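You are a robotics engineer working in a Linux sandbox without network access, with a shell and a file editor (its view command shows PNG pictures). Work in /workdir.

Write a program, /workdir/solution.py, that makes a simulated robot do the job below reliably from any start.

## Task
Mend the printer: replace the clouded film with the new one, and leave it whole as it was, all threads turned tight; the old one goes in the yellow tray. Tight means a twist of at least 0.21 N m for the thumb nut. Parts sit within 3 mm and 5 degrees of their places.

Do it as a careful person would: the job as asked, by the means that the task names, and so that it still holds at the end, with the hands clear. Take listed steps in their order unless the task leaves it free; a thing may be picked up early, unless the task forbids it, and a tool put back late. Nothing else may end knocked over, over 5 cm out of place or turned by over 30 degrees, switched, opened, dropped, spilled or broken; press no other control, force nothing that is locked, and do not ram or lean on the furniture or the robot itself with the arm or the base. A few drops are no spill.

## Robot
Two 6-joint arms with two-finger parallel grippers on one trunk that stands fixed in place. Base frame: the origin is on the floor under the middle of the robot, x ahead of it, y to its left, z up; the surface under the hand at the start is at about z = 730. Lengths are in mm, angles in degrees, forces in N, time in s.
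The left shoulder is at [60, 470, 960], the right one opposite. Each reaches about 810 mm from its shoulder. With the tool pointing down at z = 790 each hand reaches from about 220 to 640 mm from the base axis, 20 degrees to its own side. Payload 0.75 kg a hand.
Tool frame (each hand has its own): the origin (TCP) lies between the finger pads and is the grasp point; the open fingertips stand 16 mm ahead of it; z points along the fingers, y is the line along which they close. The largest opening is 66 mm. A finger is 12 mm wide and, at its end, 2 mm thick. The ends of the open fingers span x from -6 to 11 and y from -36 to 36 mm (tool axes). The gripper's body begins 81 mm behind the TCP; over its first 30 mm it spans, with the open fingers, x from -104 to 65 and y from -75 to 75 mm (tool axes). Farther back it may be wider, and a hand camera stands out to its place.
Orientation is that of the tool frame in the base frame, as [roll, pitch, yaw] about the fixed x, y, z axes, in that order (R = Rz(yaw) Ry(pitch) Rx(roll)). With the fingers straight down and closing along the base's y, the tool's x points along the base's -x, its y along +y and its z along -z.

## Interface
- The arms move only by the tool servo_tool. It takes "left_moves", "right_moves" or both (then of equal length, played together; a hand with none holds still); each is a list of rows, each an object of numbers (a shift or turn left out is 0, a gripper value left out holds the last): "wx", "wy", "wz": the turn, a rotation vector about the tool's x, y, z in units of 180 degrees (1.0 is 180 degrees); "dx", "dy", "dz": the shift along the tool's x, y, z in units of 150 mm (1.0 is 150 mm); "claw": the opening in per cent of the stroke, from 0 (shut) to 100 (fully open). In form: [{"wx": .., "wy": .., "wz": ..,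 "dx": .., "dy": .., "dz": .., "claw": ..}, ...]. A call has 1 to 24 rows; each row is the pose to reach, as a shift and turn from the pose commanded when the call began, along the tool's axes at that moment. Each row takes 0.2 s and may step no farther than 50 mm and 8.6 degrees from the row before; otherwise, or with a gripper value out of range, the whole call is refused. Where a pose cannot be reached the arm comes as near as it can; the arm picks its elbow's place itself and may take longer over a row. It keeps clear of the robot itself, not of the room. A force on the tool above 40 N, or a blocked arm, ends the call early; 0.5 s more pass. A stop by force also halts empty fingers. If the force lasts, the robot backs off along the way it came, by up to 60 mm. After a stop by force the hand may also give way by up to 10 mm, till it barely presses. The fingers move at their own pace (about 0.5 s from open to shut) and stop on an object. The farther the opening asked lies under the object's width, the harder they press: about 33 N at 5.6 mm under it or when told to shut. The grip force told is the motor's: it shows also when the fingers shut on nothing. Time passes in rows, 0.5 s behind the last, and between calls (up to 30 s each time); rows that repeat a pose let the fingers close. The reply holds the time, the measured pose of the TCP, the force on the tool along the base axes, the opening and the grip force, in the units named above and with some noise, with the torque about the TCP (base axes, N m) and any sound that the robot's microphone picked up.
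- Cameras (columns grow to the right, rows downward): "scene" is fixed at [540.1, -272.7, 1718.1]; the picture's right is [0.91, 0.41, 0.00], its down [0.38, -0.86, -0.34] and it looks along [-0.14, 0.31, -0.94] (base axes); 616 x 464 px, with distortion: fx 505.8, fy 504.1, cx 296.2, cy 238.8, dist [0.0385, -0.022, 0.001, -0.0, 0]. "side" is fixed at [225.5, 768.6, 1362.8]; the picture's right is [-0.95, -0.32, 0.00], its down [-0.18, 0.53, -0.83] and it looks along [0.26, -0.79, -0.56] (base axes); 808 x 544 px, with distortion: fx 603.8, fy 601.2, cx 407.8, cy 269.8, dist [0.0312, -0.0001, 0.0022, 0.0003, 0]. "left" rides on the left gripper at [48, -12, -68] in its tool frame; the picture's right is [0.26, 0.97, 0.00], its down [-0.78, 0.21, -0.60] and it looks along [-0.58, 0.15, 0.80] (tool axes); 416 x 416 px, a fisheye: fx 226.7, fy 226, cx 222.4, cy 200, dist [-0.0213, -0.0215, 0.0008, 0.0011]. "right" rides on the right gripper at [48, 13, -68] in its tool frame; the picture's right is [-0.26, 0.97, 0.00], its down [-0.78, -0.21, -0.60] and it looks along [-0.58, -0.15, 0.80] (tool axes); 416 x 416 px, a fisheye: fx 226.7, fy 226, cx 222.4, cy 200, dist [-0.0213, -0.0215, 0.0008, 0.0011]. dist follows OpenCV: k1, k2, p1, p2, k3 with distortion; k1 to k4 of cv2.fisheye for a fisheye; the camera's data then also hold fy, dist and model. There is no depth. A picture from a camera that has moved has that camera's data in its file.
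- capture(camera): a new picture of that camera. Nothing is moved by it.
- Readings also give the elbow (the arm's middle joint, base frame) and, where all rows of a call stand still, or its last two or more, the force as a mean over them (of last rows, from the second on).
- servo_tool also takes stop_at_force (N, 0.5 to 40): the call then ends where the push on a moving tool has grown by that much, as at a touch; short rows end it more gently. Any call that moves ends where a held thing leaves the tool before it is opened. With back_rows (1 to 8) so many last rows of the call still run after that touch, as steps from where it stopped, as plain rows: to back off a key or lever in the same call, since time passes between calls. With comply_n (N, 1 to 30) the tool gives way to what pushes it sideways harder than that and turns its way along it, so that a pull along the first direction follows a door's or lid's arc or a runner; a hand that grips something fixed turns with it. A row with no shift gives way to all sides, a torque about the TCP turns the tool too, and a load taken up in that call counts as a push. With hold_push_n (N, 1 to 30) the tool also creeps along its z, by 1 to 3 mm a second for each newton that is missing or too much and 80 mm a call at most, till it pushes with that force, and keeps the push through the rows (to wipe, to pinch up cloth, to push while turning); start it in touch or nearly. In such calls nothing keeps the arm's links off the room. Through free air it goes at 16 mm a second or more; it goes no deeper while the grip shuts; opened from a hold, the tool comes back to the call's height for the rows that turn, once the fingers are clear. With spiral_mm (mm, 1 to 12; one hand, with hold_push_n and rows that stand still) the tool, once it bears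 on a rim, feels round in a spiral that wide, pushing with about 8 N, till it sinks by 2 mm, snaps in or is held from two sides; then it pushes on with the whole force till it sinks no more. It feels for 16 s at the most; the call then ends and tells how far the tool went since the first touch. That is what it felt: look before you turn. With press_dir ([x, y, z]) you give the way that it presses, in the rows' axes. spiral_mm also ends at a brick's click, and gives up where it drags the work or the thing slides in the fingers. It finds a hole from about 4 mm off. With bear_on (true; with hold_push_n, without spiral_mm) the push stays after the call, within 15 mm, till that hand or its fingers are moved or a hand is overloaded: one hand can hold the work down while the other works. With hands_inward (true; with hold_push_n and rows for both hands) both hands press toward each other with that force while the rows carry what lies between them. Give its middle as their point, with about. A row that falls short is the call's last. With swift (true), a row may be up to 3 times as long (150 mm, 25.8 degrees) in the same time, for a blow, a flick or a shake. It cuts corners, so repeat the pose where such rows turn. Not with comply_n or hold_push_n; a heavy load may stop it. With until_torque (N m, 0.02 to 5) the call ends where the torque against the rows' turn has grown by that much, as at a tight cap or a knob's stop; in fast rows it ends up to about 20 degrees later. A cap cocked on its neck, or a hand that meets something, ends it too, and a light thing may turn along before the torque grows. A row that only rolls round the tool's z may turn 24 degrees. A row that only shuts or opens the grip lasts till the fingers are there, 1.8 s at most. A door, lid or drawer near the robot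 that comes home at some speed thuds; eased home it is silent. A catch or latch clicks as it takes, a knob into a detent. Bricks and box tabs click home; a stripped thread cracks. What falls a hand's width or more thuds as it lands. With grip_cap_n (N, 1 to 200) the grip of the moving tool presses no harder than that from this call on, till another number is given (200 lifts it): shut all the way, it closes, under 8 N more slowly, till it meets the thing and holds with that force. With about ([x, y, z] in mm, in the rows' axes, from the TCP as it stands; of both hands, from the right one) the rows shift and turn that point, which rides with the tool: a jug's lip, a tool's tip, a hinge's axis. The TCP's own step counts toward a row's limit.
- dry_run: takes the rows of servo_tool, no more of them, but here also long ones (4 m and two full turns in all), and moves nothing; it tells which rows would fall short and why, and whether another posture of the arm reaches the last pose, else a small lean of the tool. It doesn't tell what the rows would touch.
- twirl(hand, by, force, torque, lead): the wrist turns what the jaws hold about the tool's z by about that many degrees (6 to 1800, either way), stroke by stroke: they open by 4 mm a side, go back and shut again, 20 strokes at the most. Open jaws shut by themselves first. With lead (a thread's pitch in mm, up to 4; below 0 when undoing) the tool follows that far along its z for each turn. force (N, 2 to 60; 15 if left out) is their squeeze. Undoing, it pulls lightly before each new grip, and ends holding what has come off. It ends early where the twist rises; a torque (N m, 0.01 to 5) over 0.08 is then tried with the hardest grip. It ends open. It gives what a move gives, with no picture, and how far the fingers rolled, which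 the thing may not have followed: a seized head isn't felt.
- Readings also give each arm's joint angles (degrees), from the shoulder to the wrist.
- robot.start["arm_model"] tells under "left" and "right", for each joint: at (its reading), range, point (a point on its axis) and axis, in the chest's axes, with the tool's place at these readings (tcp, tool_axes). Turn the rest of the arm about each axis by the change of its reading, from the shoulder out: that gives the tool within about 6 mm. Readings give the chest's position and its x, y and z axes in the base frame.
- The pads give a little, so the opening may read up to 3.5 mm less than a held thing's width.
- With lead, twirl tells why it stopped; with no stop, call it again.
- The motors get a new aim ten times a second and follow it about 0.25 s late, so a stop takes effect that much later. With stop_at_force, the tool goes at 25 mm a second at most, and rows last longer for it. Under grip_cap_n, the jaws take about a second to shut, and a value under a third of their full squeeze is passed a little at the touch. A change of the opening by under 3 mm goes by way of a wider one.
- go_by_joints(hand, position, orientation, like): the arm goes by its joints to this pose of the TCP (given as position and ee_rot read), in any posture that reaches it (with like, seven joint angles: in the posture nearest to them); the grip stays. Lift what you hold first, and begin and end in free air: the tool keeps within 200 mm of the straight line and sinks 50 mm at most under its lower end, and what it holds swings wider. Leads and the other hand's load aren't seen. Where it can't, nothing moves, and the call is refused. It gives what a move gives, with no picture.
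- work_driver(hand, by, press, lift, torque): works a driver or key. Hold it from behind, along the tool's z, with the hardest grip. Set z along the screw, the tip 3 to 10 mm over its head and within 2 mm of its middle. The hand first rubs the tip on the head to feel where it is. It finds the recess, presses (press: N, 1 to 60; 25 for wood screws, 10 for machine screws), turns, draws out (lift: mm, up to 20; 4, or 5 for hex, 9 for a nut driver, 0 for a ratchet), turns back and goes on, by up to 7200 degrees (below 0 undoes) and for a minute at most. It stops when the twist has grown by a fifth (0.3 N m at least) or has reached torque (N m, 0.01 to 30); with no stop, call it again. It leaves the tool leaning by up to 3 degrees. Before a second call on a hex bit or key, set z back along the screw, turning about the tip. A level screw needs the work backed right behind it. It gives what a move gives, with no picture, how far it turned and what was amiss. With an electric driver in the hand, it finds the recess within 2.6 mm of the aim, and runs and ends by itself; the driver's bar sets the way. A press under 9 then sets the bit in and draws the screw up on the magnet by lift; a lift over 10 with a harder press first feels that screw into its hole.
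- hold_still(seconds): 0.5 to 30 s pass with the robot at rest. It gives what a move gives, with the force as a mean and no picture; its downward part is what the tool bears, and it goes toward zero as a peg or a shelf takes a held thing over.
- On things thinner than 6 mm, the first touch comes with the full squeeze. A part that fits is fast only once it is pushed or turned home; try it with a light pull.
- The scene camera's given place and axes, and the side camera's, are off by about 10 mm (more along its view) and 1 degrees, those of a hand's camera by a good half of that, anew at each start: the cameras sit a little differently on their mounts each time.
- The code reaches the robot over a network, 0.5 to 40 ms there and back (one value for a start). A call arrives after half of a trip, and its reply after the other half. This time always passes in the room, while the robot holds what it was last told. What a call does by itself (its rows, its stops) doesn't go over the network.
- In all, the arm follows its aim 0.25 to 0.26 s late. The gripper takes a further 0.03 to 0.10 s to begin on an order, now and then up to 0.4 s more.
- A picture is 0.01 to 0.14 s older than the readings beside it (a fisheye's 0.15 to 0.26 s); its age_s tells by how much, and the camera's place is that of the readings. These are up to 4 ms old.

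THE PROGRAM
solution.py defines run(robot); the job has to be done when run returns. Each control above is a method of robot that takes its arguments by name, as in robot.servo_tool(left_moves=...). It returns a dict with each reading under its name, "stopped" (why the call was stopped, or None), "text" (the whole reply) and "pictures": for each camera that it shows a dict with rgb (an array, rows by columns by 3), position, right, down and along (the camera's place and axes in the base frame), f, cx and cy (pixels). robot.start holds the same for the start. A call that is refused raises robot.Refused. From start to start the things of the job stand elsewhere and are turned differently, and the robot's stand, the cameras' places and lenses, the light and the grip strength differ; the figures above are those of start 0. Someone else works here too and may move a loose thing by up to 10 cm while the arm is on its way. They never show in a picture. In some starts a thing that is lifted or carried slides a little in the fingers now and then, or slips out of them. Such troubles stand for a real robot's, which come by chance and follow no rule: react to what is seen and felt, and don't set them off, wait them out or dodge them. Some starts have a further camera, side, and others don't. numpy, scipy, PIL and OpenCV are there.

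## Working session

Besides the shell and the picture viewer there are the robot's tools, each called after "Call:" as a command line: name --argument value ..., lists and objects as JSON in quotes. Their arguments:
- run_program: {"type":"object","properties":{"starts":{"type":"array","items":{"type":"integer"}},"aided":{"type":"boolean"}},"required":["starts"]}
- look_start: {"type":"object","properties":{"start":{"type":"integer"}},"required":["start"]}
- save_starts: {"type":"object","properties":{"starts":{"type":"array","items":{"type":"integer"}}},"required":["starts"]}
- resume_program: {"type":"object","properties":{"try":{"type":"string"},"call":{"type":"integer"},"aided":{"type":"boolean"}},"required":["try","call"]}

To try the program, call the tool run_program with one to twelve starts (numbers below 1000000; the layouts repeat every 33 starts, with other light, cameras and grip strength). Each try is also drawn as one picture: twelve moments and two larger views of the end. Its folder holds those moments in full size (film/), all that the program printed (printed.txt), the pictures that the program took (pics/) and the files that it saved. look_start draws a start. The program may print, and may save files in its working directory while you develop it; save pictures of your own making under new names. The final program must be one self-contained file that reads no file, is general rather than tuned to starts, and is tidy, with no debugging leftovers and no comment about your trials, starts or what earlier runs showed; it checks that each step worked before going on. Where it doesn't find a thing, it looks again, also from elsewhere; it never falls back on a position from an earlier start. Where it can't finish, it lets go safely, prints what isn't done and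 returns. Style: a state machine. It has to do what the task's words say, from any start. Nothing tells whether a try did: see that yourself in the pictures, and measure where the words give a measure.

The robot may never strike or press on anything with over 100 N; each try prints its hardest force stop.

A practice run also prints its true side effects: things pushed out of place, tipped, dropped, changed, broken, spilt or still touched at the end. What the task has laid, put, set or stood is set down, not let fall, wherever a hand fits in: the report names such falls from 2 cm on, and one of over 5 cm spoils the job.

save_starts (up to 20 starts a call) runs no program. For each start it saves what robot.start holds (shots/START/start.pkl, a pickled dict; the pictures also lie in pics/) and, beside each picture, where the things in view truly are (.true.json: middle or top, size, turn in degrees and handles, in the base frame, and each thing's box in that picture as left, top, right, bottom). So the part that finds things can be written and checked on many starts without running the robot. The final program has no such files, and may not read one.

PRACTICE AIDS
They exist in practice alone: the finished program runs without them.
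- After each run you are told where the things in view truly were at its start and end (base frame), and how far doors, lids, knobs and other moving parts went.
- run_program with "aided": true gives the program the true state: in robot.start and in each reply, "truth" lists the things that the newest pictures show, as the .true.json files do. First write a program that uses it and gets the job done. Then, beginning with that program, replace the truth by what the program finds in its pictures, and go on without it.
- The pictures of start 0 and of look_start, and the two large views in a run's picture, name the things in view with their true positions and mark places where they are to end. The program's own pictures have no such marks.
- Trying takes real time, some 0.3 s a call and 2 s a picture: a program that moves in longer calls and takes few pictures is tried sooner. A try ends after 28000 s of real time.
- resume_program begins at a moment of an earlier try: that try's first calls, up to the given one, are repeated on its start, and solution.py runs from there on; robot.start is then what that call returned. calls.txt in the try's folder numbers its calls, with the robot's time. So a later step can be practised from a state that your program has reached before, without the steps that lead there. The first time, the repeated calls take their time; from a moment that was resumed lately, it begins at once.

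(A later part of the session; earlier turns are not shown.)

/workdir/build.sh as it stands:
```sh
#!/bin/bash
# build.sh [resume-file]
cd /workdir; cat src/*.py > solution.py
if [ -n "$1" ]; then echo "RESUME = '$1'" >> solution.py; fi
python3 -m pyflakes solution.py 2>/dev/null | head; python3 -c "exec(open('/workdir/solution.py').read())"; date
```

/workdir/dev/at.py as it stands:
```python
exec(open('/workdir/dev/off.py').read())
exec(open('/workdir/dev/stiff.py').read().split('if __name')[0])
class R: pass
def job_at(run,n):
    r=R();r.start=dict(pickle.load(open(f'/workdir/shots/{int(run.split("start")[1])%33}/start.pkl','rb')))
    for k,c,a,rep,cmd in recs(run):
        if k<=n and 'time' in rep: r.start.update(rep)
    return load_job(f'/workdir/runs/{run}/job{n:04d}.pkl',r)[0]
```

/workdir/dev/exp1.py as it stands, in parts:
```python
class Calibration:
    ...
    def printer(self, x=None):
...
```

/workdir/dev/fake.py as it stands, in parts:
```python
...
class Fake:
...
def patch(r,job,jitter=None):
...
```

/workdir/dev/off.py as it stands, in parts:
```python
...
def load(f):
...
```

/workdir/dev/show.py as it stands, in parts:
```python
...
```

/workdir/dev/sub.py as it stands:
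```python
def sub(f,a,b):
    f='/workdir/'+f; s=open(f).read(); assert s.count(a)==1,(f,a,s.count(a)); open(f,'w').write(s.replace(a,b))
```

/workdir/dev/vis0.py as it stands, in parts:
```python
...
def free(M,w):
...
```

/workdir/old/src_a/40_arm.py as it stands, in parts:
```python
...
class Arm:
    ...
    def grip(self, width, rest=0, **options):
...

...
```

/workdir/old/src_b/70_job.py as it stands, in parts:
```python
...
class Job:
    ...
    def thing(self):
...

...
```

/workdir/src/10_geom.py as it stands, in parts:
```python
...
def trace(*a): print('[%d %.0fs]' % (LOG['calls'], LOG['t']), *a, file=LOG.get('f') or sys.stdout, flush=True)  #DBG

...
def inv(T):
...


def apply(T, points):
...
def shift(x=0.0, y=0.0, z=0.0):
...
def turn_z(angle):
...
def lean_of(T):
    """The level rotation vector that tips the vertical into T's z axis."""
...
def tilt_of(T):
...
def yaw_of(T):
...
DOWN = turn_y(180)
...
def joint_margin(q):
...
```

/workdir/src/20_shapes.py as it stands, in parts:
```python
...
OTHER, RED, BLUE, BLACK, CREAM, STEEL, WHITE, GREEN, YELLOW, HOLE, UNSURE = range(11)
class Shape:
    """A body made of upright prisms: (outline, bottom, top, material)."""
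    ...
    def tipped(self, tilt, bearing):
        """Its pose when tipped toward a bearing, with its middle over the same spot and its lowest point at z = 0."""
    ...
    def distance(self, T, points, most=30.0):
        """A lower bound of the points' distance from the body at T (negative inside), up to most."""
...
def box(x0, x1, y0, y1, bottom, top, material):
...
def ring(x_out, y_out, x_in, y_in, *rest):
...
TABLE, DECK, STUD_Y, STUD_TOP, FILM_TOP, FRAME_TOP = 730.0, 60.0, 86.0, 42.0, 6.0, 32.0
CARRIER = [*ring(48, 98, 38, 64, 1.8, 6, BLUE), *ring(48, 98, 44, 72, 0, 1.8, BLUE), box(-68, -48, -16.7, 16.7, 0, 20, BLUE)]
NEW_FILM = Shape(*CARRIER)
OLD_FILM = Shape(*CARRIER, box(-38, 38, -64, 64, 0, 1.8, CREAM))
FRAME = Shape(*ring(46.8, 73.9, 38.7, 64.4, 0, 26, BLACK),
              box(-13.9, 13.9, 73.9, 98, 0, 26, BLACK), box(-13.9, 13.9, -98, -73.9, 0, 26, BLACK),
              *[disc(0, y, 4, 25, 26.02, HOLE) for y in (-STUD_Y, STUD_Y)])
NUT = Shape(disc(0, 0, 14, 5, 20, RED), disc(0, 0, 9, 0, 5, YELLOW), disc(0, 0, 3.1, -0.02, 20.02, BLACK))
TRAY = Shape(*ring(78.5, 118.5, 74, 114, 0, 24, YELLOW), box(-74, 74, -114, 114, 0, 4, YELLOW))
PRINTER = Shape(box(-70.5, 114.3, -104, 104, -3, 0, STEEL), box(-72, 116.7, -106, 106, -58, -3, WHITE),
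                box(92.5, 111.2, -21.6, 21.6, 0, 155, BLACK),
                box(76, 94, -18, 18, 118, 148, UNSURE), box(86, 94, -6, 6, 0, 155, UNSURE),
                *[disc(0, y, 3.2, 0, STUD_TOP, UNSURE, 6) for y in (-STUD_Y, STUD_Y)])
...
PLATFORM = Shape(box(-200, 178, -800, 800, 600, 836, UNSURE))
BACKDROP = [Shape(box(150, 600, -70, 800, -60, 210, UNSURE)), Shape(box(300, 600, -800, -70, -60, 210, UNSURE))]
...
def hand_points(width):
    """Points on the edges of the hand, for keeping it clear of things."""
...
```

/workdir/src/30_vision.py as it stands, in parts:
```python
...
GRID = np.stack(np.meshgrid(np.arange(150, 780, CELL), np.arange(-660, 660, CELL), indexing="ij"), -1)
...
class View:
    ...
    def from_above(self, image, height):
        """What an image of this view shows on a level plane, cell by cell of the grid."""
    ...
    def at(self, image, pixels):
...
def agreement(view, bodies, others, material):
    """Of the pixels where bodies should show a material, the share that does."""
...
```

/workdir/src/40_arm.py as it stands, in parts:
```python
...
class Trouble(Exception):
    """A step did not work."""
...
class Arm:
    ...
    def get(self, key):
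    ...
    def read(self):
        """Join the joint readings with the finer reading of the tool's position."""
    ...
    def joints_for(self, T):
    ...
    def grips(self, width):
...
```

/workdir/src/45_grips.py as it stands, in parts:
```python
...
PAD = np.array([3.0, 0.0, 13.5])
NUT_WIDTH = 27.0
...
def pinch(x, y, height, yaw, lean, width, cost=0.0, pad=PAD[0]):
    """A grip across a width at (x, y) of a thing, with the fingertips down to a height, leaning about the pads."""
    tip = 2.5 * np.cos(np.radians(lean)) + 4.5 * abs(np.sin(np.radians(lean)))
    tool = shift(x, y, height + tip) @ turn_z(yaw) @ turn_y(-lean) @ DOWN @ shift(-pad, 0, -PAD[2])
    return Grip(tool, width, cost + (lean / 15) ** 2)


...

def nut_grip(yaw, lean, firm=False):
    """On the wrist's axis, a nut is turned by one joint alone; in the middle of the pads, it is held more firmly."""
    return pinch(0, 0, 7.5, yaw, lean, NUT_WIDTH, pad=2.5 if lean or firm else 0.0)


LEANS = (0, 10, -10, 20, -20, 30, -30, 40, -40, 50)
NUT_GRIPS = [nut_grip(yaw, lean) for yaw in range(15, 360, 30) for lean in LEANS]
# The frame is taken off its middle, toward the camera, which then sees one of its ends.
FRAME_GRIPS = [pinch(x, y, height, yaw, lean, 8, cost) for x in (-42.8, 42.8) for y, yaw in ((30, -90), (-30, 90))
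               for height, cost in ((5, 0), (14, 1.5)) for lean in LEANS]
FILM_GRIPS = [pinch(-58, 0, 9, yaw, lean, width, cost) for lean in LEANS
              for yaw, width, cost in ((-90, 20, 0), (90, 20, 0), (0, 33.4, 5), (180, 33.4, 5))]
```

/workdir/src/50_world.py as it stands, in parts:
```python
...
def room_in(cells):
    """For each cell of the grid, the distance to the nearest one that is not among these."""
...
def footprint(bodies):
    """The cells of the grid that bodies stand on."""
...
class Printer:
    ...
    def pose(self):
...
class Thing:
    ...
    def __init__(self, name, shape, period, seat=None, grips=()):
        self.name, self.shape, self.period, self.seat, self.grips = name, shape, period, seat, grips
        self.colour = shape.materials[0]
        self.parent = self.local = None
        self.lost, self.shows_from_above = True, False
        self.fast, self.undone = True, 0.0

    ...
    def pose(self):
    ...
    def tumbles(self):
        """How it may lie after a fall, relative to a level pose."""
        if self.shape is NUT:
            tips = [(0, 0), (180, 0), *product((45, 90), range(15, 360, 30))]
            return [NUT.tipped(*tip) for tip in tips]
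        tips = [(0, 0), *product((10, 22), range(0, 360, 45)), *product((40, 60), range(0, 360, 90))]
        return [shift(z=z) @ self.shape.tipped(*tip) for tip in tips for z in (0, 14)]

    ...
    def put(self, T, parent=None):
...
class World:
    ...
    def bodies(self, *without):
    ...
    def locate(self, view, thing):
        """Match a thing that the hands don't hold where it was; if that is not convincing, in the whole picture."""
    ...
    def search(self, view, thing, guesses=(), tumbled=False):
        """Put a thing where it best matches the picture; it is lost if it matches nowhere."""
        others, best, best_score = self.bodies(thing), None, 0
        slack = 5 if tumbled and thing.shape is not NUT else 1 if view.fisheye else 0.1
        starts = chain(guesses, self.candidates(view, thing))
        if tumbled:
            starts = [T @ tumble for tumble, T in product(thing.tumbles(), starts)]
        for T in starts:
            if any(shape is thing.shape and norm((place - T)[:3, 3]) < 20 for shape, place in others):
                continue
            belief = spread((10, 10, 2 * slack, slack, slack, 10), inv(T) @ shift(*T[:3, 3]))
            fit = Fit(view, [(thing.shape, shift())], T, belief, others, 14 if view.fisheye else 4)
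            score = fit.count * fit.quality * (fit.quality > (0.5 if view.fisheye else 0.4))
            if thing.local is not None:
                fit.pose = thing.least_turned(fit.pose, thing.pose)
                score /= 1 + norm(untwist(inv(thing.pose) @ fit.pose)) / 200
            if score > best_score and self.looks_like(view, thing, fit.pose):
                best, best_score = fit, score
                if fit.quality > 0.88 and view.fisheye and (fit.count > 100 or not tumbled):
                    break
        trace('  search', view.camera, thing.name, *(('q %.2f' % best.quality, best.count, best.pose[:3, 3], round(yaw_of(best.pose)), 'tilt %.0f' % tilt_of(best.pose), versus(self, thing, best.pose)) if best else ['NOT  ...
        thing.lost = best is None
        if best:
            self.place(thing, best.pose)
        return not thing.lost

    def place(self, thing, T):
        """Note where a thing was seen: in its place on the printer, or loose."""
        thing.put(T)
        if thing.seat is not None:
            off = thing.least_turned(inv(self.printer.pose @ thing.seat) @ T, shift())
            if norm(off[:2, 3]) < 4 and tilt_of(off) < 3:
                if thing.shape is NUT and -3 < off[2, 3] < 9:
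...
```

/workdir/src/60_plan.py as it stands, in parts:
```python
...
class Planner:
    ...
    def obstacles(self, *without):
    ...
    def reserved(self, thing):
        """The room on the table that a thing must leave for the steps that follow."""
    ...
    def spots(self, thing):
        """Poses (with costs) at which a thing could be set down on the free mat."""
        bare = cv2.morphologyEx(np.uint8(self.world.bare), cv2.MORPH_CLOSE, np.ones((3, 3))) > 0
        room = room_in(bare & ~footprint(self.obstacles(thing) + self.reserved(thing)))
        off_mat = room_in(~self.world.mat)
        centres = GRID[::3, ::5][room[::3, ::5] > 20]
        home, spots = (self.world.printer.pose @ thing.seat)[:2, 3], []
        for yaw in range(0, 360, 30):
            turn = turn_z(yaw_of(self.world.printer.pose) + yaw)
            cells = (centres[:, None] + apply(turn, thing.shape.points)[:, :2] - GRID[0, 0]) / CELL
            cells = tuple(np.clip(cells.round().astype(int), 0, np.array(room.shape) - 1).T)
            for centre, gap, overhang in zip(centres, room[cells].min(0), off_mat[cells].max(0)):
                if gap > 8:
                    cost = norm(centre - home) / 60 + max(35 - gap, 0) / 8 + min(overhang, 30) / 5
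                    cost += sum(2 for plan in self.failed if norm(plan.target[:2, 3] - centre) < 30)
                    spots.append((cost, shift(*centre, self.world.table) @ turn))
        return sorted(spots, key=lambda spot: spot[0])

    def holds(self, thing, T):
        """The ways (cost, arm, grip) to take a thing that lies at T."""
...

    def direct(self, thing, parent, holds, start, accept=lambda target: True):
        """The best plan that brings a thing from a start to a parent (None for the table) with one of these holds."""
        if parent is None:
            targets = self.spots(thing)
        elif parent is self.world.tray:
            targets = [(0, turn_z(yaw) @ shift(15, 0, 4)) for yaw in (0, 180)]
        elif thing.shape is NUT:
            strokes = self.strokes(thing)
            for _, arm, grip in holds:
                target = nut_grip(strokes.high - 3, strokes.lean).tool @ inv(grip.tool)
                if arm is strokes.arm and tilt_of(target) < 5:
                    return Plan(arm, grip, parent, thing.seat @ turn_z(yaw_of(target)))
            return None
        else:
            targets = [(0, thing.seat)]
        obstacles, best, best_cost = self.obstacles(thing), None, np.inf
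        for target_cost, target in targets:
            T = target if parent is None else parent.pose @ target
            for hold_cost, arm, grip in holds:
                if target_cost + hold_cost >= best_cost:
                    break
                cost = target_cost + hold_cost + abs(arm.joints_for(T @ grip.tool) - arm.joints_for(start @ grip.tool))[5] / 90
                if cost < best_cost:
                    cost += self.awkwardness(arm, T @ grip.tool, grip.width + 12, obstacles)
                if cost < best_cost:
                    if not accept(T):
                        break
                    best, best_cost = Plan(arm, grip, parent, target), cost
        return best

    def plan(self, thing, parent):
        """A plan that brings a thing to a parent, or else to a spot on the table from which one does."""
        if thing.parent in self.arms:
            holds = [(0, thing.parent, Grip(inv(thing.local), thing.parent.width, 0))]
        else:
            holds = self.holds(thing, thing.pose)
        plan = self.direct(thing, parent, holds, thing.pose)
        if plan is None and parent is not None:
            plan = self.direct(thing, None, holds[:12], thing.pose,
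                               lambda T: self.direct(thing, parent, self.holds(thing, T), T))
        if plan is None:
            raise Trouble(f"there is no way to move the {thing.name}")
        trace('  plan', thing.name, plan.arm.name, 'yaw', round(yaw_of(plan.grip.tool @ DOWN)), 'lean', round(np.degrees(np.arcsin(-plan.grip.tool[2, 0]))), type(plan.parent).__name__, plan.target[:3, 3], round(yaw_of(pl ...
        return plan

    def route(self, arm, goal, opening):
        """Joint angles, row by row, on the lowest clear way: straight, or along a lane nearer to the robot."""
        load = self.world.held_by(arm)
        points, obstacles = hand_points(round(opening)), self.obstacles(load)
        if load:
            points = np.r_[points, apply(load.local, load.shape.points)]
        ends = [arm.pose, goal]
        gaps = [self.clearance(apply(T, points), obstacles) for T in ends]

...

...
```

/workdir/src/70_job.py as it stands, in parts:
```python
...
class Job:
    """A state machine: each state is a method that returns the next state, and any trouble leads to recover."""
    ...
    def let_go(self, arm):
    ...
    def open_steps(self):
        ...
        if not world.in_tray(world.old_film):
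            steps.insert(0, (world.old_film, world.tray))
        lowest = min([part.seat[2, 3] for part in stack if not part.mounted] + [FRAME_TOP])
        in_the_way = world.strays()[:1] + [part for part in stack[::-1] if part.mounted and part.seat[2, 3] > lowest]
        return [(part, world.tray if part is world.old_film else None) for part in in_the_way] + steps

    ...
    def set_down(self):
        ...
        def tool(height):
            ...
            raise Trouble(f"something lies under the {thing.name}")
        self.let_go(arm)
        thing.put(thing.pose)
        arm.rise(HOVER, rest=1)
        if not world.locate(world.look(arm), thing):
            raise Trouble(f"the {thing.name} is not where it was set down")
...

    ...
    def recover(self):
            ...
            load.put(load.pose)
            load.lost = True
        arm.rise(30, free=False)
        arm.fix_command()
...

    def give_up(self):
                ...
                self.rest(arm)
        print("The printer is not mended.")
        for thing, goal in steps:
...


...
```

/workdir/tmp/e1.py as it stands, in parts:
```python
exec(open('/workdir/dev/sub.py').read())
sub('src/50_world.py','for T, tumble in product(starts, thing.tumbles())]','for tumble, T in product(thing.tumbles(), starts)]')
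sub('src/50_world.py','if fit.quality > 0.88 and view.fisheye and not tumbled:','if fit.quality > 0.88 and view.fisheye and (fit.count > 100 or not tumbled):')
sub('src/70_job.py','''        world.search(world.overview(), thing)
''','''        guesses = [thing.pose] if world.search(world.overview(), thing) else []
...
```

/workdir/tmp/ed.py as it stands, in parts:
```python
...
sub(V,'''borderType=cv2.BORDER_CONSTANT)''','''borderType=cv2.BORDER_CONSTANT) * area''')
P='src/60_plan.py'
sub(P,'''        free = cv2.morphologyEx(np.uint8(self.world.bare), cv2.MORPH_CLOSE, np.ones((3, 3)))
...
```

```bash
cd /workdir && grep -A32 "DROP clouded" runs/030_start198/log.txt | cut -c1-190; echo; grep -A22 "DROP clouded" runs/030_start199/log.txt | cut -c1-190; cat dev/show2.py
```

```text
[196 332s] DROP clouded film off [-63.08 213.54  80.07]
[197 332s]   reply servo_tool ['heard: thud']
[198 333s] TROUBLE test drop
[198 333s] STATE recover clouded film cpu 39
[202 337s] STATE decide clouded film cpu 39
[203 337s]   search scene left thumb nut q 1.00 26 [369.06 100.79 728.87] -59 tilt 1 err [ 2.  -6.1 -1.1] 2 tilt 0
[203 337s]   search scene right thumb nut q 1.00 30 [ 314.64 -149.61  728.24] 110 tilt 1 err [-1.4 -5.8 -1.8] -9 tilt 0
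[203 337s]   search scene frame q 0.86 155 [269.3    0.31 728.39] 179 tilt 0 err [ 1.2 -4.7 -1.6] -1 tilt 0
[203 337s]   search scene new film q 1.00 163 [ 454.86 -211.6   728.71] 92 tilt 0 err [-2.9 -7.6 -1.3] -0 tilt 0
[203 337s] STATE find clouded film cpu 40
[203 337s]   route left 788 0 11 [21. 30.]
[205 342s]   search scene clouded film q 0.70 63 [377.43 192.08 727.95] -110 tilt 0 err [ 12.9  23.4 -27. ] 180 tilt 0
[205 342s]   route left 788 0 9 [30. 30.]
[207 347s]   look left q 0.95 54 [ 0.94 -1.08  0.45  0.03 -0.15 -0.01]
[207 347s]   search left clouded film q 0.90 313 [371.92 183.14 754.19] -110 tilt 1 err [ 7.4 14.6 -0.9] 180 tilt 0
[207 347s] STATE decide clouded film cpu 45
[208 347s]   search scene left thumb nut q 1.00 26 [368.91 100.71 728.87] -59 tilt 1 err [ 1.9 -6.2 -1.1] 2 tilt 0
[208 347s]   search scene right thumb nut q 1.00 30 [ 314.62 -149.63  728.24] 110 tilt 1 err [-1.4 -5.8 -1.8] -9 tilt 0
[208 347s]   search scene frame q 0.87 157 [269.33   0.65 728.08] 179 tilt 0 err [ 1.3 -4.3 -1.9] -1 tilt 0
[208 347s]   search scene clouded film q 0.92 130 [373.64 181.15 754.2 ] -110 tilt 1 err [ 9.2 12.6 -0.9] 180 tilt 0
[208 347s]   search scene new film q 1.00 163 [ 454.82 -211.55  728.71] 92 tilt 0 err [-2.9 -7.5 -1.3] -0 tilt 0
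[208 347s]   search scene tray q 0.84 41 [409.38 219.73 728.72] 89 tilt 0 err [ 4.4 -5.3 -1.3] 89 tilt 0
[208 347s] STATE pick clouded film cpu 49
[208 347s]   plan clouded film left yaw 90 lean 0 Thing [-15.   0.   4.] 180
[208 347s]   route left 788 0 4 [30. 30.]
[210 356s]   look left q 0.00 0 [0. 0. 0. 0. 0. 0.]
[210 356s]   search left clouded film q 0.85 272 [371.87 183.29 754.18] -110 tilt 0 err [ 7.3 14.7 -0.8] 180 tilt 0
[212 360s]   look left q 0.00 0 [0. 0. 0. 0. 0. 0.]
[212 360s]   search left clouded film q 0.83 290 [371.78 183.39 754.01] -110 tilt 0 err [ 7.2 14.8 -1. ] 180 tilt 0
[213 364s]    settled 0 [-0.17  0.1  -0.56 -0.01 -0.12  0.01]
[214 365s]   grip 0.0 26.4
[214 365s] TROUBLE the fingers shut to 0.0 mm, not on the clouded film
[214 365s] STATE recover clouded film cpu 54

[195 328s] DROP clouded film off [-36.32  -2.34 106.6 ]
[197 330s] TROUBLE test drop
[197 330s] STATE recover clouded film cpu 41
[201 334s] STATE decide clouded film cpu 41
[202 334s]   search scene right thumb nut q 0.94 15 [ 562.37 -387.87  728.92] 90 tilt 1 err [-0.8 -1.9 -1.1] 1 tilt 0
[202 334s]   search scene frame q 0.87 139 [ 279.64 -299.31  727.79] -180 tilt 0 err [-1.4 -0.3 -2.2] 0 tilt 0
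[202 334s]   search scene new film q 0.99 136 [ 465.21 -340.81  727.78] -44 tilt 0 err [-1.  -1.9 -2.2] -1 tilt 0
[202 334s]   search scene tray q 0.79 52 [408.23 127.27 727.79] 90 tilt 0 err [ 3.2  2.3 -2.2] 90 tilt 0
[202 334s] STATE find clouded film cpu 43
[202 334s]   route left 788 0 18 [21. 30.]
[204 340s]   search scene clouded film q 0.95 181 [261.73 -77.4  727.79] 22 tilt 0 err [ -0.6  -0.1 -12.2] -0 tilt 10
[204 340s]   route right 788 0 11 [30. 30.]
[206 345s]   look right q 1.00 50 [ 0.5  -0.81  0.49 -0.05 -0.1   0.1 ]
[206 345s]   search right clouded film q 0.96 310 [262.94 -76.31 741.02] 21 tilt 10 err [-0.7  0.1 -0.9] -1 tilt 10
[206 345s] STATE decide clouded film cpu 46
[207 345s]   search scene left thumb nut q 0.75 12 [296.9  -27.96 729.33] 121 tilt 0 err [-0.1 -1.  -1.7] -0 tilt 7
[207 345s]   search scene right thumb nut q 1.00 16 [ 562.42 -388.17  728.92] 90 tilt 1 err [-0.7 -2.2 -1.1] 1 tilt 0
[207 345s]   search scene frame q 0.95 93 [ 279.8  -299.14  727.58] -180 tilt 0 err [-1.2 -0.1 -2.4] 0 tilt 0
[207 345s]   search scene clouded film q 1.00 112 [263.13 -76.45 741.03] 21 tilt 10 err [-0.5 -0.  -0.9] -1 tilt 10
[207 345s]   search scene new film q 0.97 133 [ 465.21 -340.79  727.95] -44 tilt 0 err [-1.  -1.9 -2. ] -1 tilt 0
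[207 345s]   search scene tray q 0.50 55 [408.33 127.13 728.61] 90 tilt 0 err [ 3.3  2.1 -1.4] 90 tilt 0
[207 345s] STATE pick clouded film cpu 51
[207 345s] TROUBLE there is no way to move the clouded film
# show2.py run:n ... 
exec(open('/workdir/dev/show.py').read().split("if __name__")[0])
ims=[]
for a in sys.argv[1:]:
    r,n=a.split(':');v=load(f'/workdir/runs/{r}/snap{int(n):04d}.pkl')
    im=draw(v,[(s,inv(v.pose)@T) for s,T in bodies_of(v)],1.1)[:457,:457]
    cv2.putText(im,a,(4,14),0,0.5,(255,255,255));ims.append(im)
sheet(ims,4)
```

```bash
cd /workdir && export OMP_NUM_THREADS=1 && python3 dev/show2.py 030_start198:207 030_start198:210 030_start199:206 030_start199:204
```

```text
(no output)
```

View /workdir/tmp/m.png

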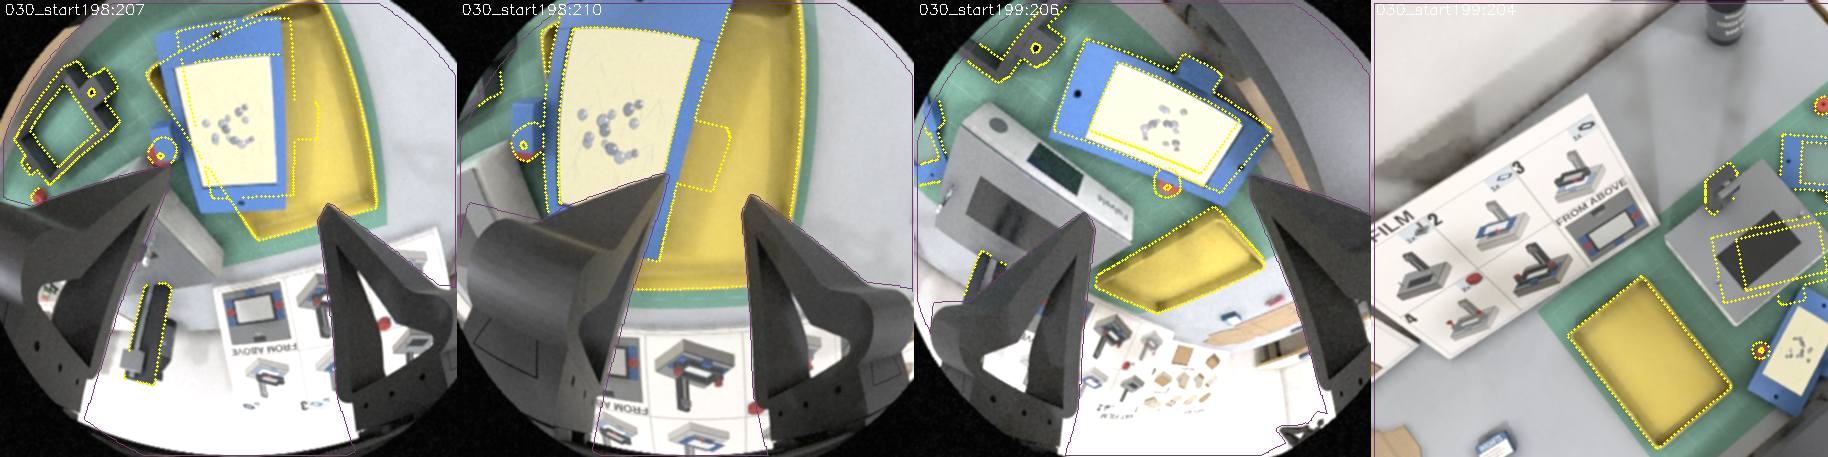

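```bash
cd /workdir && export OMP_NUM_THREADS=1 && cat > dev/why.py <<'E'
exec(open('/workdir/dev/at.py').read())
j=job_at(sys.argv[1],int(sys.argv[2]));p=j.planner;w=j.world;th=j.thing;T=th.pose
print(th.name,T[:3,3],lean_of(T),yaw_of(T),w.table)
obs=p.obstacles(th)+[(th.shape,T)]
names={id(globals()[n]):n for n in 'NUT FRAME OLD_FILM NEW_FILM TRAY PRINTER PLATFORM'.split()}
print(len(p.holds(th,T)),'holds')
for g in th.grips[:int(sys.argv[3]) if len(sys.argv)>3 else 99]:
    A=T@g.tool;pts=apply(A,hand_points(round(g.width+14)))
    d=min([(s.distance(B,pts),names.get(id(s),'back')) for s,B in obs]+[(pts[:,2].min()-w.table,'table')])
    if d[0]>-8: print(round(yaw_of(g.tool@DOWN)),round(np.degrees(np.arcsin(-g.tool[2,0]))),'%.1f %s'%d,[(round(joint_margin(a.joints_for(A))),round(a.joints_for(A)[2])) for a in p.arms])
E
python3 dev/why.py 030_start199 207
```

```text
clouded film [262.94 -76.31 741.02] [ 6.16 -8.33  0.  ] 21.064387497251964 727.9595457187636
4 holds
180 20 -5.8 PLATFORM [(-2, 34), (25, 104)]
180 30 3.6 PLATFORM [(-2, 36), (20, 97)]
0 -30 -4.4 PLATFORM [(-2, 36), (27, 95)]
180 40 6.8 OLD_FILM [(-4, 35), (17, 89)]
0 -40 3.2 PRINTER [(-4, 34), (21, 87)]
180 50 4.2 OLD_FILM [(-7, 32), (15, 80)]
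```

```bash
cd /workdir && export OMP_NUM_THREADS=1 OPENBLAS_NUM_THREADS=1 && python3 - <<'E'
exec(open('dev/sub.py').read())
sub('src/20_shapes.py','''CARRIER = [*ring(48, 98, 38, 64, 1.8, 6, BLUE), *ring(48, 98, 44, 72, 0, 1.8, BLUE), box(-68, -48, -16.7, 16.7, 0, 20, BLUE)]
''','''TAB = Shape(box(-68, -48, -16.7, 16.7, 0, 20, BLUE))
CARRIER = [*ring(48, 98, 38, 64, 1.8, 6, BLUE), *ring(48, 98, 44, 72, 0, 1.8, BLUE), *TAB.prisms]
''')
sub('src/50_world.py','''        thing.lost = best is None
        if best:
            self.place(thing, best.pose)
        return not thing.lost
''','''        thing.lost = best is None
        if best:
            self.place(thing, self.tab_side(view, thing, best.pose) if thing.colour == BLUE else best.pose)
        return not thing.lost

    def tab_side(self, view, film, T):
        """A film's pose, turned round if its tab shows on the other side."""
        here, opposite = (agreement(view, [(TAB, T @ turn_z(yaw))], self.bodies(film), BLUE) for yaw in (0, 180))
        trace('  tab %.2f %.2f' % (here, opposite)) if opposite > 0.2 or here < 0.5 else None  #DBG
        return T @ turn_z(180) if opposite > here + 0.4 else T
''')
sub('src/50_world.py','''        self.lost, self.shows_from_above = True, False
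''','''        self.lost, self.shows_from_above, self.fallen = True, False, False
''')
sub('src/70_job.py','''            steps.insert(0, (world.old_film, world.tray))
''','''            steps.insert(0, (world.old_film, world.tray))
        elif world.old_film.fallen:
            steps.append((world.old_film, world.tray))
''')
sub('src/70_job.py','''        self.let_go(arm)
        thing.put(thing.pose)
''','''        self.let_go(arm)
        thing.put(thing.pose)
        thing.fallen = False
''')
sub('src/70_job.py','''            load.lost = True
''','''            load.lost = load.fallen = True
''')
sub('src/45_grips.py','tip = 2.5 * np.cos(np.radians(lean)) +','tip = 2.5 * abs(np.cos(np.radians(lean))) +')
sub('src/45_grips.py','''NUT_GRIPS = [nut_grip(yaw, lean) for yaw in range(15, 360, 30) for lean in LEANS]
''','''FLATS = range(15, 360, 30)
# The steep leans are for a nut that lies on its side or upside down.
NUT_GRIPS = ([nut_grip(yaw, lean) for yaw in FLATS for lean in LEANS]
             + [pinch(0, 0, 6.5, yaw, lean, NUT_WIDTH) for yaw in FLATS for lean in (45, -45, 90, -90, 135, -135)])
''')
sub('src/50_world.py','*product((45, 90), range(15, 360, 30))]','*product((45, 90), FLATS)]')
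sub('src/60_plan.py','''        room = room_in(bare & ~footprint(''','''        if thing.parent is None:
            bare |= room_in(~footprint([(thing.shape, thing.pose)])) < 15
        room = room_in(bare & ~footprint(''')
sub('src/60_plan.py','''    def direct(self, thing, parent, holds, start, accept=lambda target: True):
        """The best plan that brings a thing from a start to a parent (None for the table) with one of these holds."""
        if parent is None:
            targets = self.spots(thing)
''','''    def direct(self, thing, parent, holds, start, accept=None, rest=np.eye(4)):
        """The best plan that brings a thing from a start to a parent (None for the table) with one of these holds."""
        holds = [hold for hold in holds if from_above(rest @ hold[2].tool)]
        if not holds:
            return None
        if parent is None:
            targets = [(cost, spot @ rest) for cost, spot in self.spots(thing)]
''')
sub('src/60_plan.py','''                    if not accept(T):''','''                    if accept and not accept(T):''')
sub('src/60_plan.py','''        if thing.parent in self.arms:
            holds = [(0, thing.parent''','''        def leads_to(goal):
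            return lambda T: self.direct(thing, goal, self.holds(thing, T), T)

        if thing.parent in self.arms:
            holds = [(0, thing.parent''')
sub('src/60_plan.py','''            plan = self.direct(thing, None, holds[:12], thing.pose,
                               lambda T: self.direct(thing, parent, self.holds(thing, T), T))
''','''            plan = self.direct(thing, None, holds[:12], thing.pose, leads_to(parent))
        if thing.shape is NUT:
            for accept, flat in product((leads_to(None), None), FLATS):
                plan = plan or self.direct(thing, None, holds, thing.pose, accept, NUT.tipped(90, flat))
''')
sub('src/45_grips.py','''def nut_grip(''','''def from_above(tool):
    """Whether a tool pose is one for setting a thing down."""
    return tilt_of(tool @ DOWN) < 55 and abs(tool[2, 1]) < 0.2


def nut_grip(''')
sub('src/60_plan.py',"type(plan.parent).__name__, plan.target[:3, 3], round(yaw_of(plan.target)))","type(plan.parent).__name__, plan.target[:3, 3], round(yaw_of(plan.target)), 'tilts', round(tilt_of(thing.pose)), round(tilt_of(plan.target)), 'tool', round(tilt_of(thing.pose @ plan.grip.tool @ DOWN)))")
E
sed -i 's/from_above(rest/sets_down(rest/; s/^def from_above(tool)/def sets_down(tool)/' src/45_grips.py src/60_plan.py
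cat > tmp/t8.py <<'E'
exec(open('/workdir/dev/at.py').read())
j=job_at('030_start199',207);t=time.time();j.planner.plan(j.thing,j.goal);print(time.time()-t)
j=job_at('030_start198',208);w=j.world
for n in (207,210,208):
    v=load(f'/workdir/runs/030_start198/snap{n:04d}.pkl');v.camera='x';T=w.old_film.pose;w.locate(v,w.old_film);print(yaw_of(w.old_film.pose));w.old_film.put(T)
rng=np.random.default_rng(0)
import io,contextlib
for run in ('030_start198','030_start199'):
  for k in range(8):
    j=job_at(run,sorted(int(f[-8:-4]) for f in glob.glob(f'/workdir/runs/{run}/job*.pkl'))[7]);w=j.world;nut=w.nuts[k%2]
    while True:
        T=w.printer.pose@shift(rng.uniform(-170,0),rng.uniform(0,200)*(1-2*(k%2)),-60)@turn_z(rng.uniform(0,360))@NUT.tipped(90 if k<5 else 180,15)
        if not (footprint([(NUT,T)])&footprint(w.bodies(nut))).any(): break
    nut.put(T);out=[];t=time.time()
    try:
        for _ in range(5):
            with contextlib.redirect_stdout(io.StringIO()): pl=j.planner.plan(nut,w.printer)
            if pl.parent: break
            nut.put(pl.target);out.append(round(tilt_of(pl.target)))
    except Trouble as e: out.append(str(e))
    print((inv(w.printer.pose)@T)[:2,3],round(tilt_of(T)),out,'%.0fs'%(time.time()-t))
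E
timeout 550 python3 tmp/t8.py
```

```text
Traceback (most recent call last):
  File "/workdir/tmp/t8.py", line 2, in <module>
    j=job_at('030_start199',207);t=time.time();j.planner.plan(j.thing,j.goal);print(time.time()-t)
                                               ~~~~~~~~~~~~~~^^^^^^^^^^^^^^^^
  File "/workdir/src/60_plan.py", line 156, in plan
    raise Trouble(f"there is no way to move the {thing.name}")
Trouble: there is no way to move the clouded film
```

```bash
cd /workdir && export OMP_NUM_THREADS=1 OPENBLAS_NUM_THREADS=1 && cat > tmp/t9.py <<'E'
exec(open('/workdir/dev/at.py').read())
j=job_at('030_start199',207);p=j.planner;w=j.world;th=j.thing
S=p.spots(th);print(len(S),[(round(c,1),T[:2,3],round(yaw_of(T))) for c,T in S[:10]])
im=np.zeros((*GRID.shape[:2],3),np.uint8);im[w.bare]=(90,90,90);im[w.mat]=(0,160,0);im[footprint(p.obstacles(th)+p.reserved(th)),2]=200;im[footprint([(th.shape,th.pose)]),0]=255
cv2.imwrite('/workdir/tmp/m.png',cv2.resize(im[::-1,::-1],None,fx=2.5,fy=2.5,interpolation=0))
E
python3 tmp/t9.py
```

```text
7 [(np.float64(13.7), array([ 645., -345.]), 0), (np.float64(13.7), array([ 645., -315.]), 0), (np.float64(13.7), array([ 645., -330.]), 0), (np.float64(14.2), array([ 654., -315.]), 0), (np.float64(14.3), array([ 654., -330.]), 0), (np.float64(14.5), array([ 654., -345.]), 0), (np.float64(14.7), array([ 654., -360.]), 0)]
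```

View /workdir/tmp/m.png

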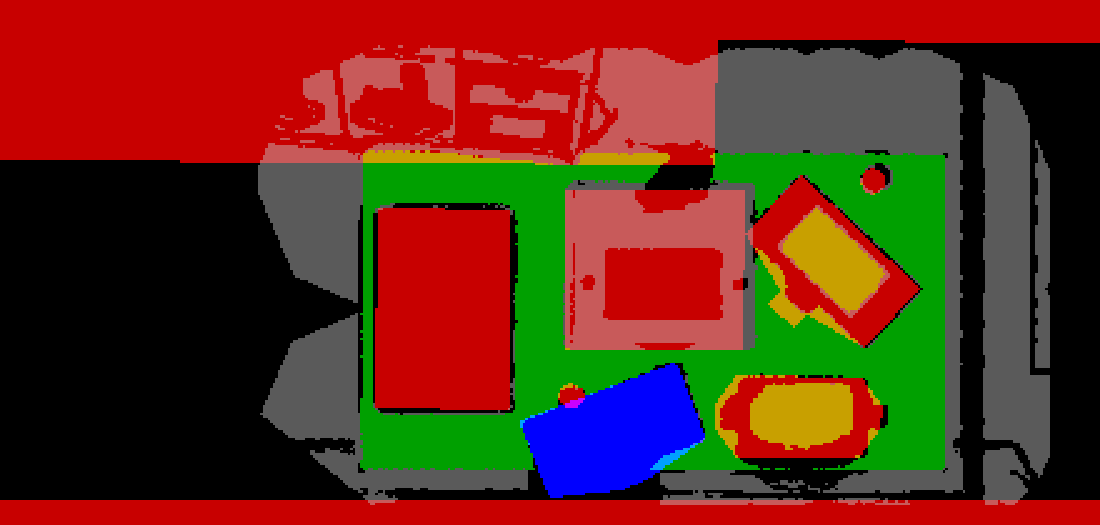

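```bash
cd /workdir && sed -n '40,$p' dev/fake.py; grep -h "has moved\|not where it was" runs/0[12]*/printed.txt | sort | uniq -c; ls -d runs/0[12]*| wc -l
```

```text
    def fp(self,view):
        self.printer=Printer(self.link.arms,P)
        for p in [*self.nuts,self.frame,self.old_film]: p.parent,p.local,p.lost=self.printer,p.seat,False
        return True
    World.find_printer=fp
    def fv(self):
        g=GRID-P[:2,3];self.mat=(g[...,0]>-230)&(g[...,0]<160)&(g[...,1]>-350)&(g[...,1]<330)&(GRID[...,0]>182);self.bare=(GRID[...,0]>182)&(g[...,1]>-370)&(g[...,1]<420)
    World.overview=fv
    def search(self,view,th):
        t=r.truth['new film' if th is self.new_film else 'yellow tray']
        T=shift(*t['centre'][:2],730)@turn_z(t['yaw'])
        th.put(T@turn_z(90)@shift(10) if th is self.new_film else T);return True
    def survey(self):
        fv(self)
        for th in self.things:
            if th.local is None: search(self,None,th)
    World.survey=survey
if __name__=='__main__':
  for i in (list(map(int,sys.argv[1:])) or range(33)):
    t0=time.time();r=Fake(i);job=Job(r);patch(r,job);out=[]
    if len(sys.argv)!=2: trace=lambda *a: out.append(a)
    job.run()
    print(i,job.world.printer.x[:2],'sim %.0f cpu %.0f'%(r.t,time.time()-t0),[(o[1][0],o[2][0],round(o[2][2]-o[2][1])) for o in out if o[0]=='  strokes'][:2],[(o[2][0],o[4],o[6])+(tuple((o[8][:2]-job.world.printer.x[:2]).astype(int).tolist())+(o[9],) if o[7]=='NoneType' else ()) for o in out if o[0]=='  plan'][:6] if len(sys.argv)>1 else '',' '.join(str(o[2])+'d'*o[3] for p,o in zip(out,out[1:]) if o[0]=='  route' and p[0]=='STATE' and p[1].split()[0] in('mount','set_down')),flush=True)
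      2 TROUBLE mount new film the printer is not where it was
      1 TROUBLE set_down frame the frame is not where it was set down
      3 mount: the printer is not where it was
      1 pick: the clouded film has moved
      2 pick: the frame has moved
      1 pick: the frame is not where it was
      1 pick: the left thumb nut has moved
      3 pick: the left thumb nut is not where it was
      1 pick: the new film has moved
      1 pick: the new film is not where it was
      1 pick: the right thumb nut has moved
      2 set_down: the frame is not where it was set down
85
```

```bash
cd /workdir && export OMP_NUM_THREADS=1 OPENBLAS_NUM_THREADS=1 && cat > dev/mc.py <<'E'
# mc.py seed count: offline jobs in which loose things get shifted before they are picked
exec(open('/workdir/dev/fake.py').read().split("if __name__")[0])
import io,contextlib
pick0=Job.pick
def one(seed,verbose=False):
    global trace
    rng=np.random.default_rng(seed);r=Fake(seed%33);job=Job(r);patch(r,job);out=[];moved={};w=job.world
    if not verbose: trace=lambda *a: out.append(a)
    def pick(self):
        th=self.thing if self.thing.parent is None else w.tray if self.thing is w.old_film else None
        if th is not None and th.name not in moved:
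            for _ in range(100):
                a=rng.uniform(0,6.3);d=rng.uniform(40,100);T=shift(d*np.cos(a),d*np.sin(a))@th.pose
                fp=footprint([(th.shape,T)]);free=room_in(~footprint(w.bodies(th)+[(PLATFORM,shift())]+[(s,w.printer.pose) for s in BACKDROP]))
                if free[fp].min()>8: th.put(T);moved[th.name]=(inv(w.printer.pose)@T)[:2,3].round(),round(yaw_of(T));break
        return pick0(self)
    Job.pick=pick
    s=io.StringIO()
    if verbose: job.run()
    else:
        with contextlib.redirect_stdout(s): job.run()
    L=s.getvalue().split('\n')
    if not L[0].startswith('The new'): print(seed,w.printer.x[:2],L[0],moved.get(job.thing.name),'FAILED' if 'not mended' in s.getvalue() else '',flush=True)
    return job
if __name__=='__main__':
    for seed in range(int(sys.argv[1]),int(sys.argv[1])+int(sys.argv[2])): one(seed)
    print('done')
E
(timeout 560 python3 dev/mc.py 0 50 > tmp/mc0.txt 2>&1 & timeout 560 python3 dev/mc.py 50 50 > tmp/mc1.txt 2>&1; wait); cat tmp/mc0.txt tmp/mc1.txt
```

```text
30 [383.  75.] pick: there is no way to move the frame (array([-143.,  -41.]), -180) FAILED
36 [383. -25.] pick: there is no way to move the frame (array([-133.,  -76.]), -180) FAILED
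done
96 [383.  75.] pick: there is no way to move the frame (array([-148.,  -50.]), -180) FAILED
done
```

```bash
cd /workdir && export OMP_NUM_THREADS=1 OPENBLAS_NUM_THREADS=1 && python3 - <<'E'
exec(open('dev/sub.py').read())
s=open('src/60_plan.py').read()
a=s.index('        plan = self.direct(thing, parent, holds, thing.pose)\n');b=s.index('    def route(')
tr=[l for l in s[a:b].split('\n') if 'trace(' in l][0]
s=s[:a]+'''        ways = [(parent, None, shift()), (None, leads_to(parent), shift()), (parent, None, turn_z(thing.period))]
        if thing.shape is NUT:
            ways += [(None, accept, NUT.tipped(90, flat)) for accept in (leads_to(None), None) for flat in FLATS]
        elif thing is self.world.old_film and not self.world.new_film.mounted:
            ways.append((self.world.printer, None, shift()))
        for goal, accept, rest in ways:
            plan = self.direct(thing, goal, holds, thing.pose, accept, rest)
            if plan:
        '''+tr+'''
                return plan
        raise Trouble(f"there is no way to move the {thing.name}")

'''+s[b:]
open('src/60_plan.py','w').write(s)
sub('src/60_plan.py','if sets_down(rest @ hold[2].tool)]\n','if sets_down(rest @ hold[2].tool)][:12 if accept else None]\n')
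sub('src/60_plan.py','targets = [(0, thing.seat)]','targets = [(0, thing.seat @ rest)]')
sub('src/60_plan.py','"""A plan that brings a thing to a parent, or else to a spot on the table from which one does."""','"""A plan that brings a thing to a parent, or else to where it can be taken with a better grip."""')
E
timeout 400 python3 tmp/t8.py; for s in 30 36 96; do python3 dev/mc.py $s 1; done
```

```text
[0 0s]   plan clouded film right yaw 180 lean 40 Printer [0. 0. 0.] 0 tilts 10 0 tool 30
0.3958277702331543
[0 0s]   search x clouded film q 0.90 312 [371.91 183.14 754.24] -110 tilt 1 
[0 0s]   tab 0.00 0.94
69.67273904726322
[0 0s]   search x clouded film q 0.85 272 [371.87 183.29 754.18] -110 tilt 0 
[0 0s]   tab 0.00 0.96
69.59502025269904
[0 0s]   search x clouded film q 0.92 131 [373.63 181.14 754.2 ] -110 tilt 1 
[0 0s]   tab 0.04 0.97
69.80967766220317
[-176.78  165.48] 90 [90, 0] 8s
[-131.47 -167.65] 90 [90, 0] 12s
[-128.1    80.28] 90 [90, 0] 17s
[-145.12 -124.85] 90 [90, 0] 9s
[  0.3  146.45] 90 ['there is no way to move the left thumb nut'] 0s
[-109.17 -114.31] 180 [90, 0] 7s
[-112.86   30.06] 180 [90, 0] 22s
[-101.23  -39.7 ] 180 [90, 0] 6s
[-161.87  127.77] 90 [90, 0] 64s
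[ -85.47 -188.34] 90 [90, 0] 10s
[-107.45  121.75] 90 [90, 0] 45s
[ -99.69 -136.9 ] 90 [0] 2s
[-157.55  154.71] 90 [90, 0] 50s
[-165.18 -143.84] 180 [90, 0] 7s
[-111.47   86.06] 180 [90, 0] 14s
[-120.98 -117.22] 180 [90, 0] 11s
30 [383.  75.] pick: there is no way to move the frame (array([-143.,  -41.]), -180) FAILED
done
36 [383. -25.] pick: there is no way to move the frame (array([-133.,  -76.]), -180) FAILED
done
96 [383.  75.] pick: there is no way to move the frame (array([-148.,  -50.]), -180) FAILED
done
```

```bash
cd /workdir && export OMP_NUM_THREADS=1 OPENBLAS_NUM_THREADS=1 && cat > tmp/t10.py <<'E'
exec(open('/workdir/dev/mc.py').read().split("\nif __name__")[0])
for seed in (30,36):
    j=one(seed);p=j.planner;w=j.world;th=j.thing;T=th.pose
    print(th.name,T[:3,3],yaw_of(T),[(t.name,t.pose[:2,3]) for t in w.things])
    obs=p.obstacles(th)+[(th.shape,T)]
    names={id(globals()[n]):n for n in 'NUT FRAME OLD_FILM NEW_FILM TRAY PRINTER PLATFORM'.split()}
    print(len(p.holds(th,T)),'holds',len(p.spots(th)),'spots')
    for g in th.grips:
        A=T@g.tool;pts=apply(A,hand_points(round(g.width+14)))
        d=min([(s.distance(B,pts),names.get(id(s),'back')) for s,B in obs]+[(pts[:,2].min()-w.table,'table')])
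        if d[0]>-4: print(apply(g.tool,PAD).round(),round(yaw_of(g.tool@DOWN)),round(np.degrees(np.arcsin(-g.tool[2,0]))),'%.1f %s'%d,[(round(joint_margin(a.joints_for(A))),round(a.joints_for(A)[2])) for a in p.arms])
E
python3 tmp/t10.py
```

```text
30 [383.  75.] pick: there is no way to move the frame (array([-143.,  -41.]), -180) FAILED
frame [239.58  33.65 730.  ] -180.0 [('left thumb nut', array([267., 195.])), ('right thumb nut', array([ 492., -120.])), ('frame', array([239.58,  33.65])), ('clouded film', array([360.6 , 405.51])), ('new film', array([383.,  75.])), ('tray', array([360.6 , 390.51]))]
0 holds 1724 spots
[-43.  30.  16.] -90 0 -2.0 PRINTER [(17, 75), (17, 71)]
36 [383. -25.] pick: there is no way to move the frame (array([-133.,  -76.]), -180) FAILED
frame [ 250.   -101.48  730.  ] -180.0 [('left thumb nut', array([267.,  90.])), ('right thumb nut', array([ 312., -300.])), ('frame', array([ 250.  , -101.48])), ('clouded film', array([381.8, 298. ])), ('new film', array([383., -25.])), ('tray', array([381.8, 283. ]))]
0 holds 1772 spots
[-43.  30.   9.] -90 20 -3.7 PRINTER [(-14, 11), (9, 119)]
[-43.  30.   9.] -90 30 -0.8 PRINTER [(-15, 11), (9, 125)]
[-43.  30.  10.] -90 40 0.7 PRINTER [(-17, 11), (18, 129)]
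[-43.  30.  10.] -90 50 -1.2 FRAME [(-19, 11), (7, 131)]
[-43.  30.  18.] -90 20 -3.7 PRINTER [(-14, 11), (10, 119)]
[-43.  30.  18.] -90 30 -0.8 PRINTER [(-15, 11), (9, 125)]
[-43.  30.  19.] -90 40 0.7 PRINTER [(-16, 11), (18, 129)]
[-43.  30.  19.] -90 50 0.7 PRINTER [(-18, 11), (9, 132)]
```

```bash
cd /workdir && export OMP_NUM_THREADS=1 OPENBLAS_NUM_THREADS=1 && python3 - <<'E'
exec(open('dev/sub.py').read())
sub('src/45_grips.py','''               for height, cost in ((5, 0), (14, 1.5)) for lean in LEANS]
''','''               for height, cost in ((5, 0), (14, 1.5)) for lean in LEANS]
FRAME_GRIPS += [pinch(x, y, 5, yaw, lean, 9.5, cost=20) for x in (-27, 27) for y in (-69.2, 69.2)
                for yaw in (0, 180) for lean in LEANS]
''')
E
for s in 30 36 96; do python3 dev/mc.py $s 1; done;  ./build.sh; echo "DROPS=['left thumb nut off','right thumb nut off','left thumb nut on','right thumb nut on']
FRAME_GRIPS[:]=[g for g in FRAME_GRIPS if g.width>9]" >> solution.py
```

```text
done
done
done
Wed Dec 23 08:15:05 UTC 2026
```

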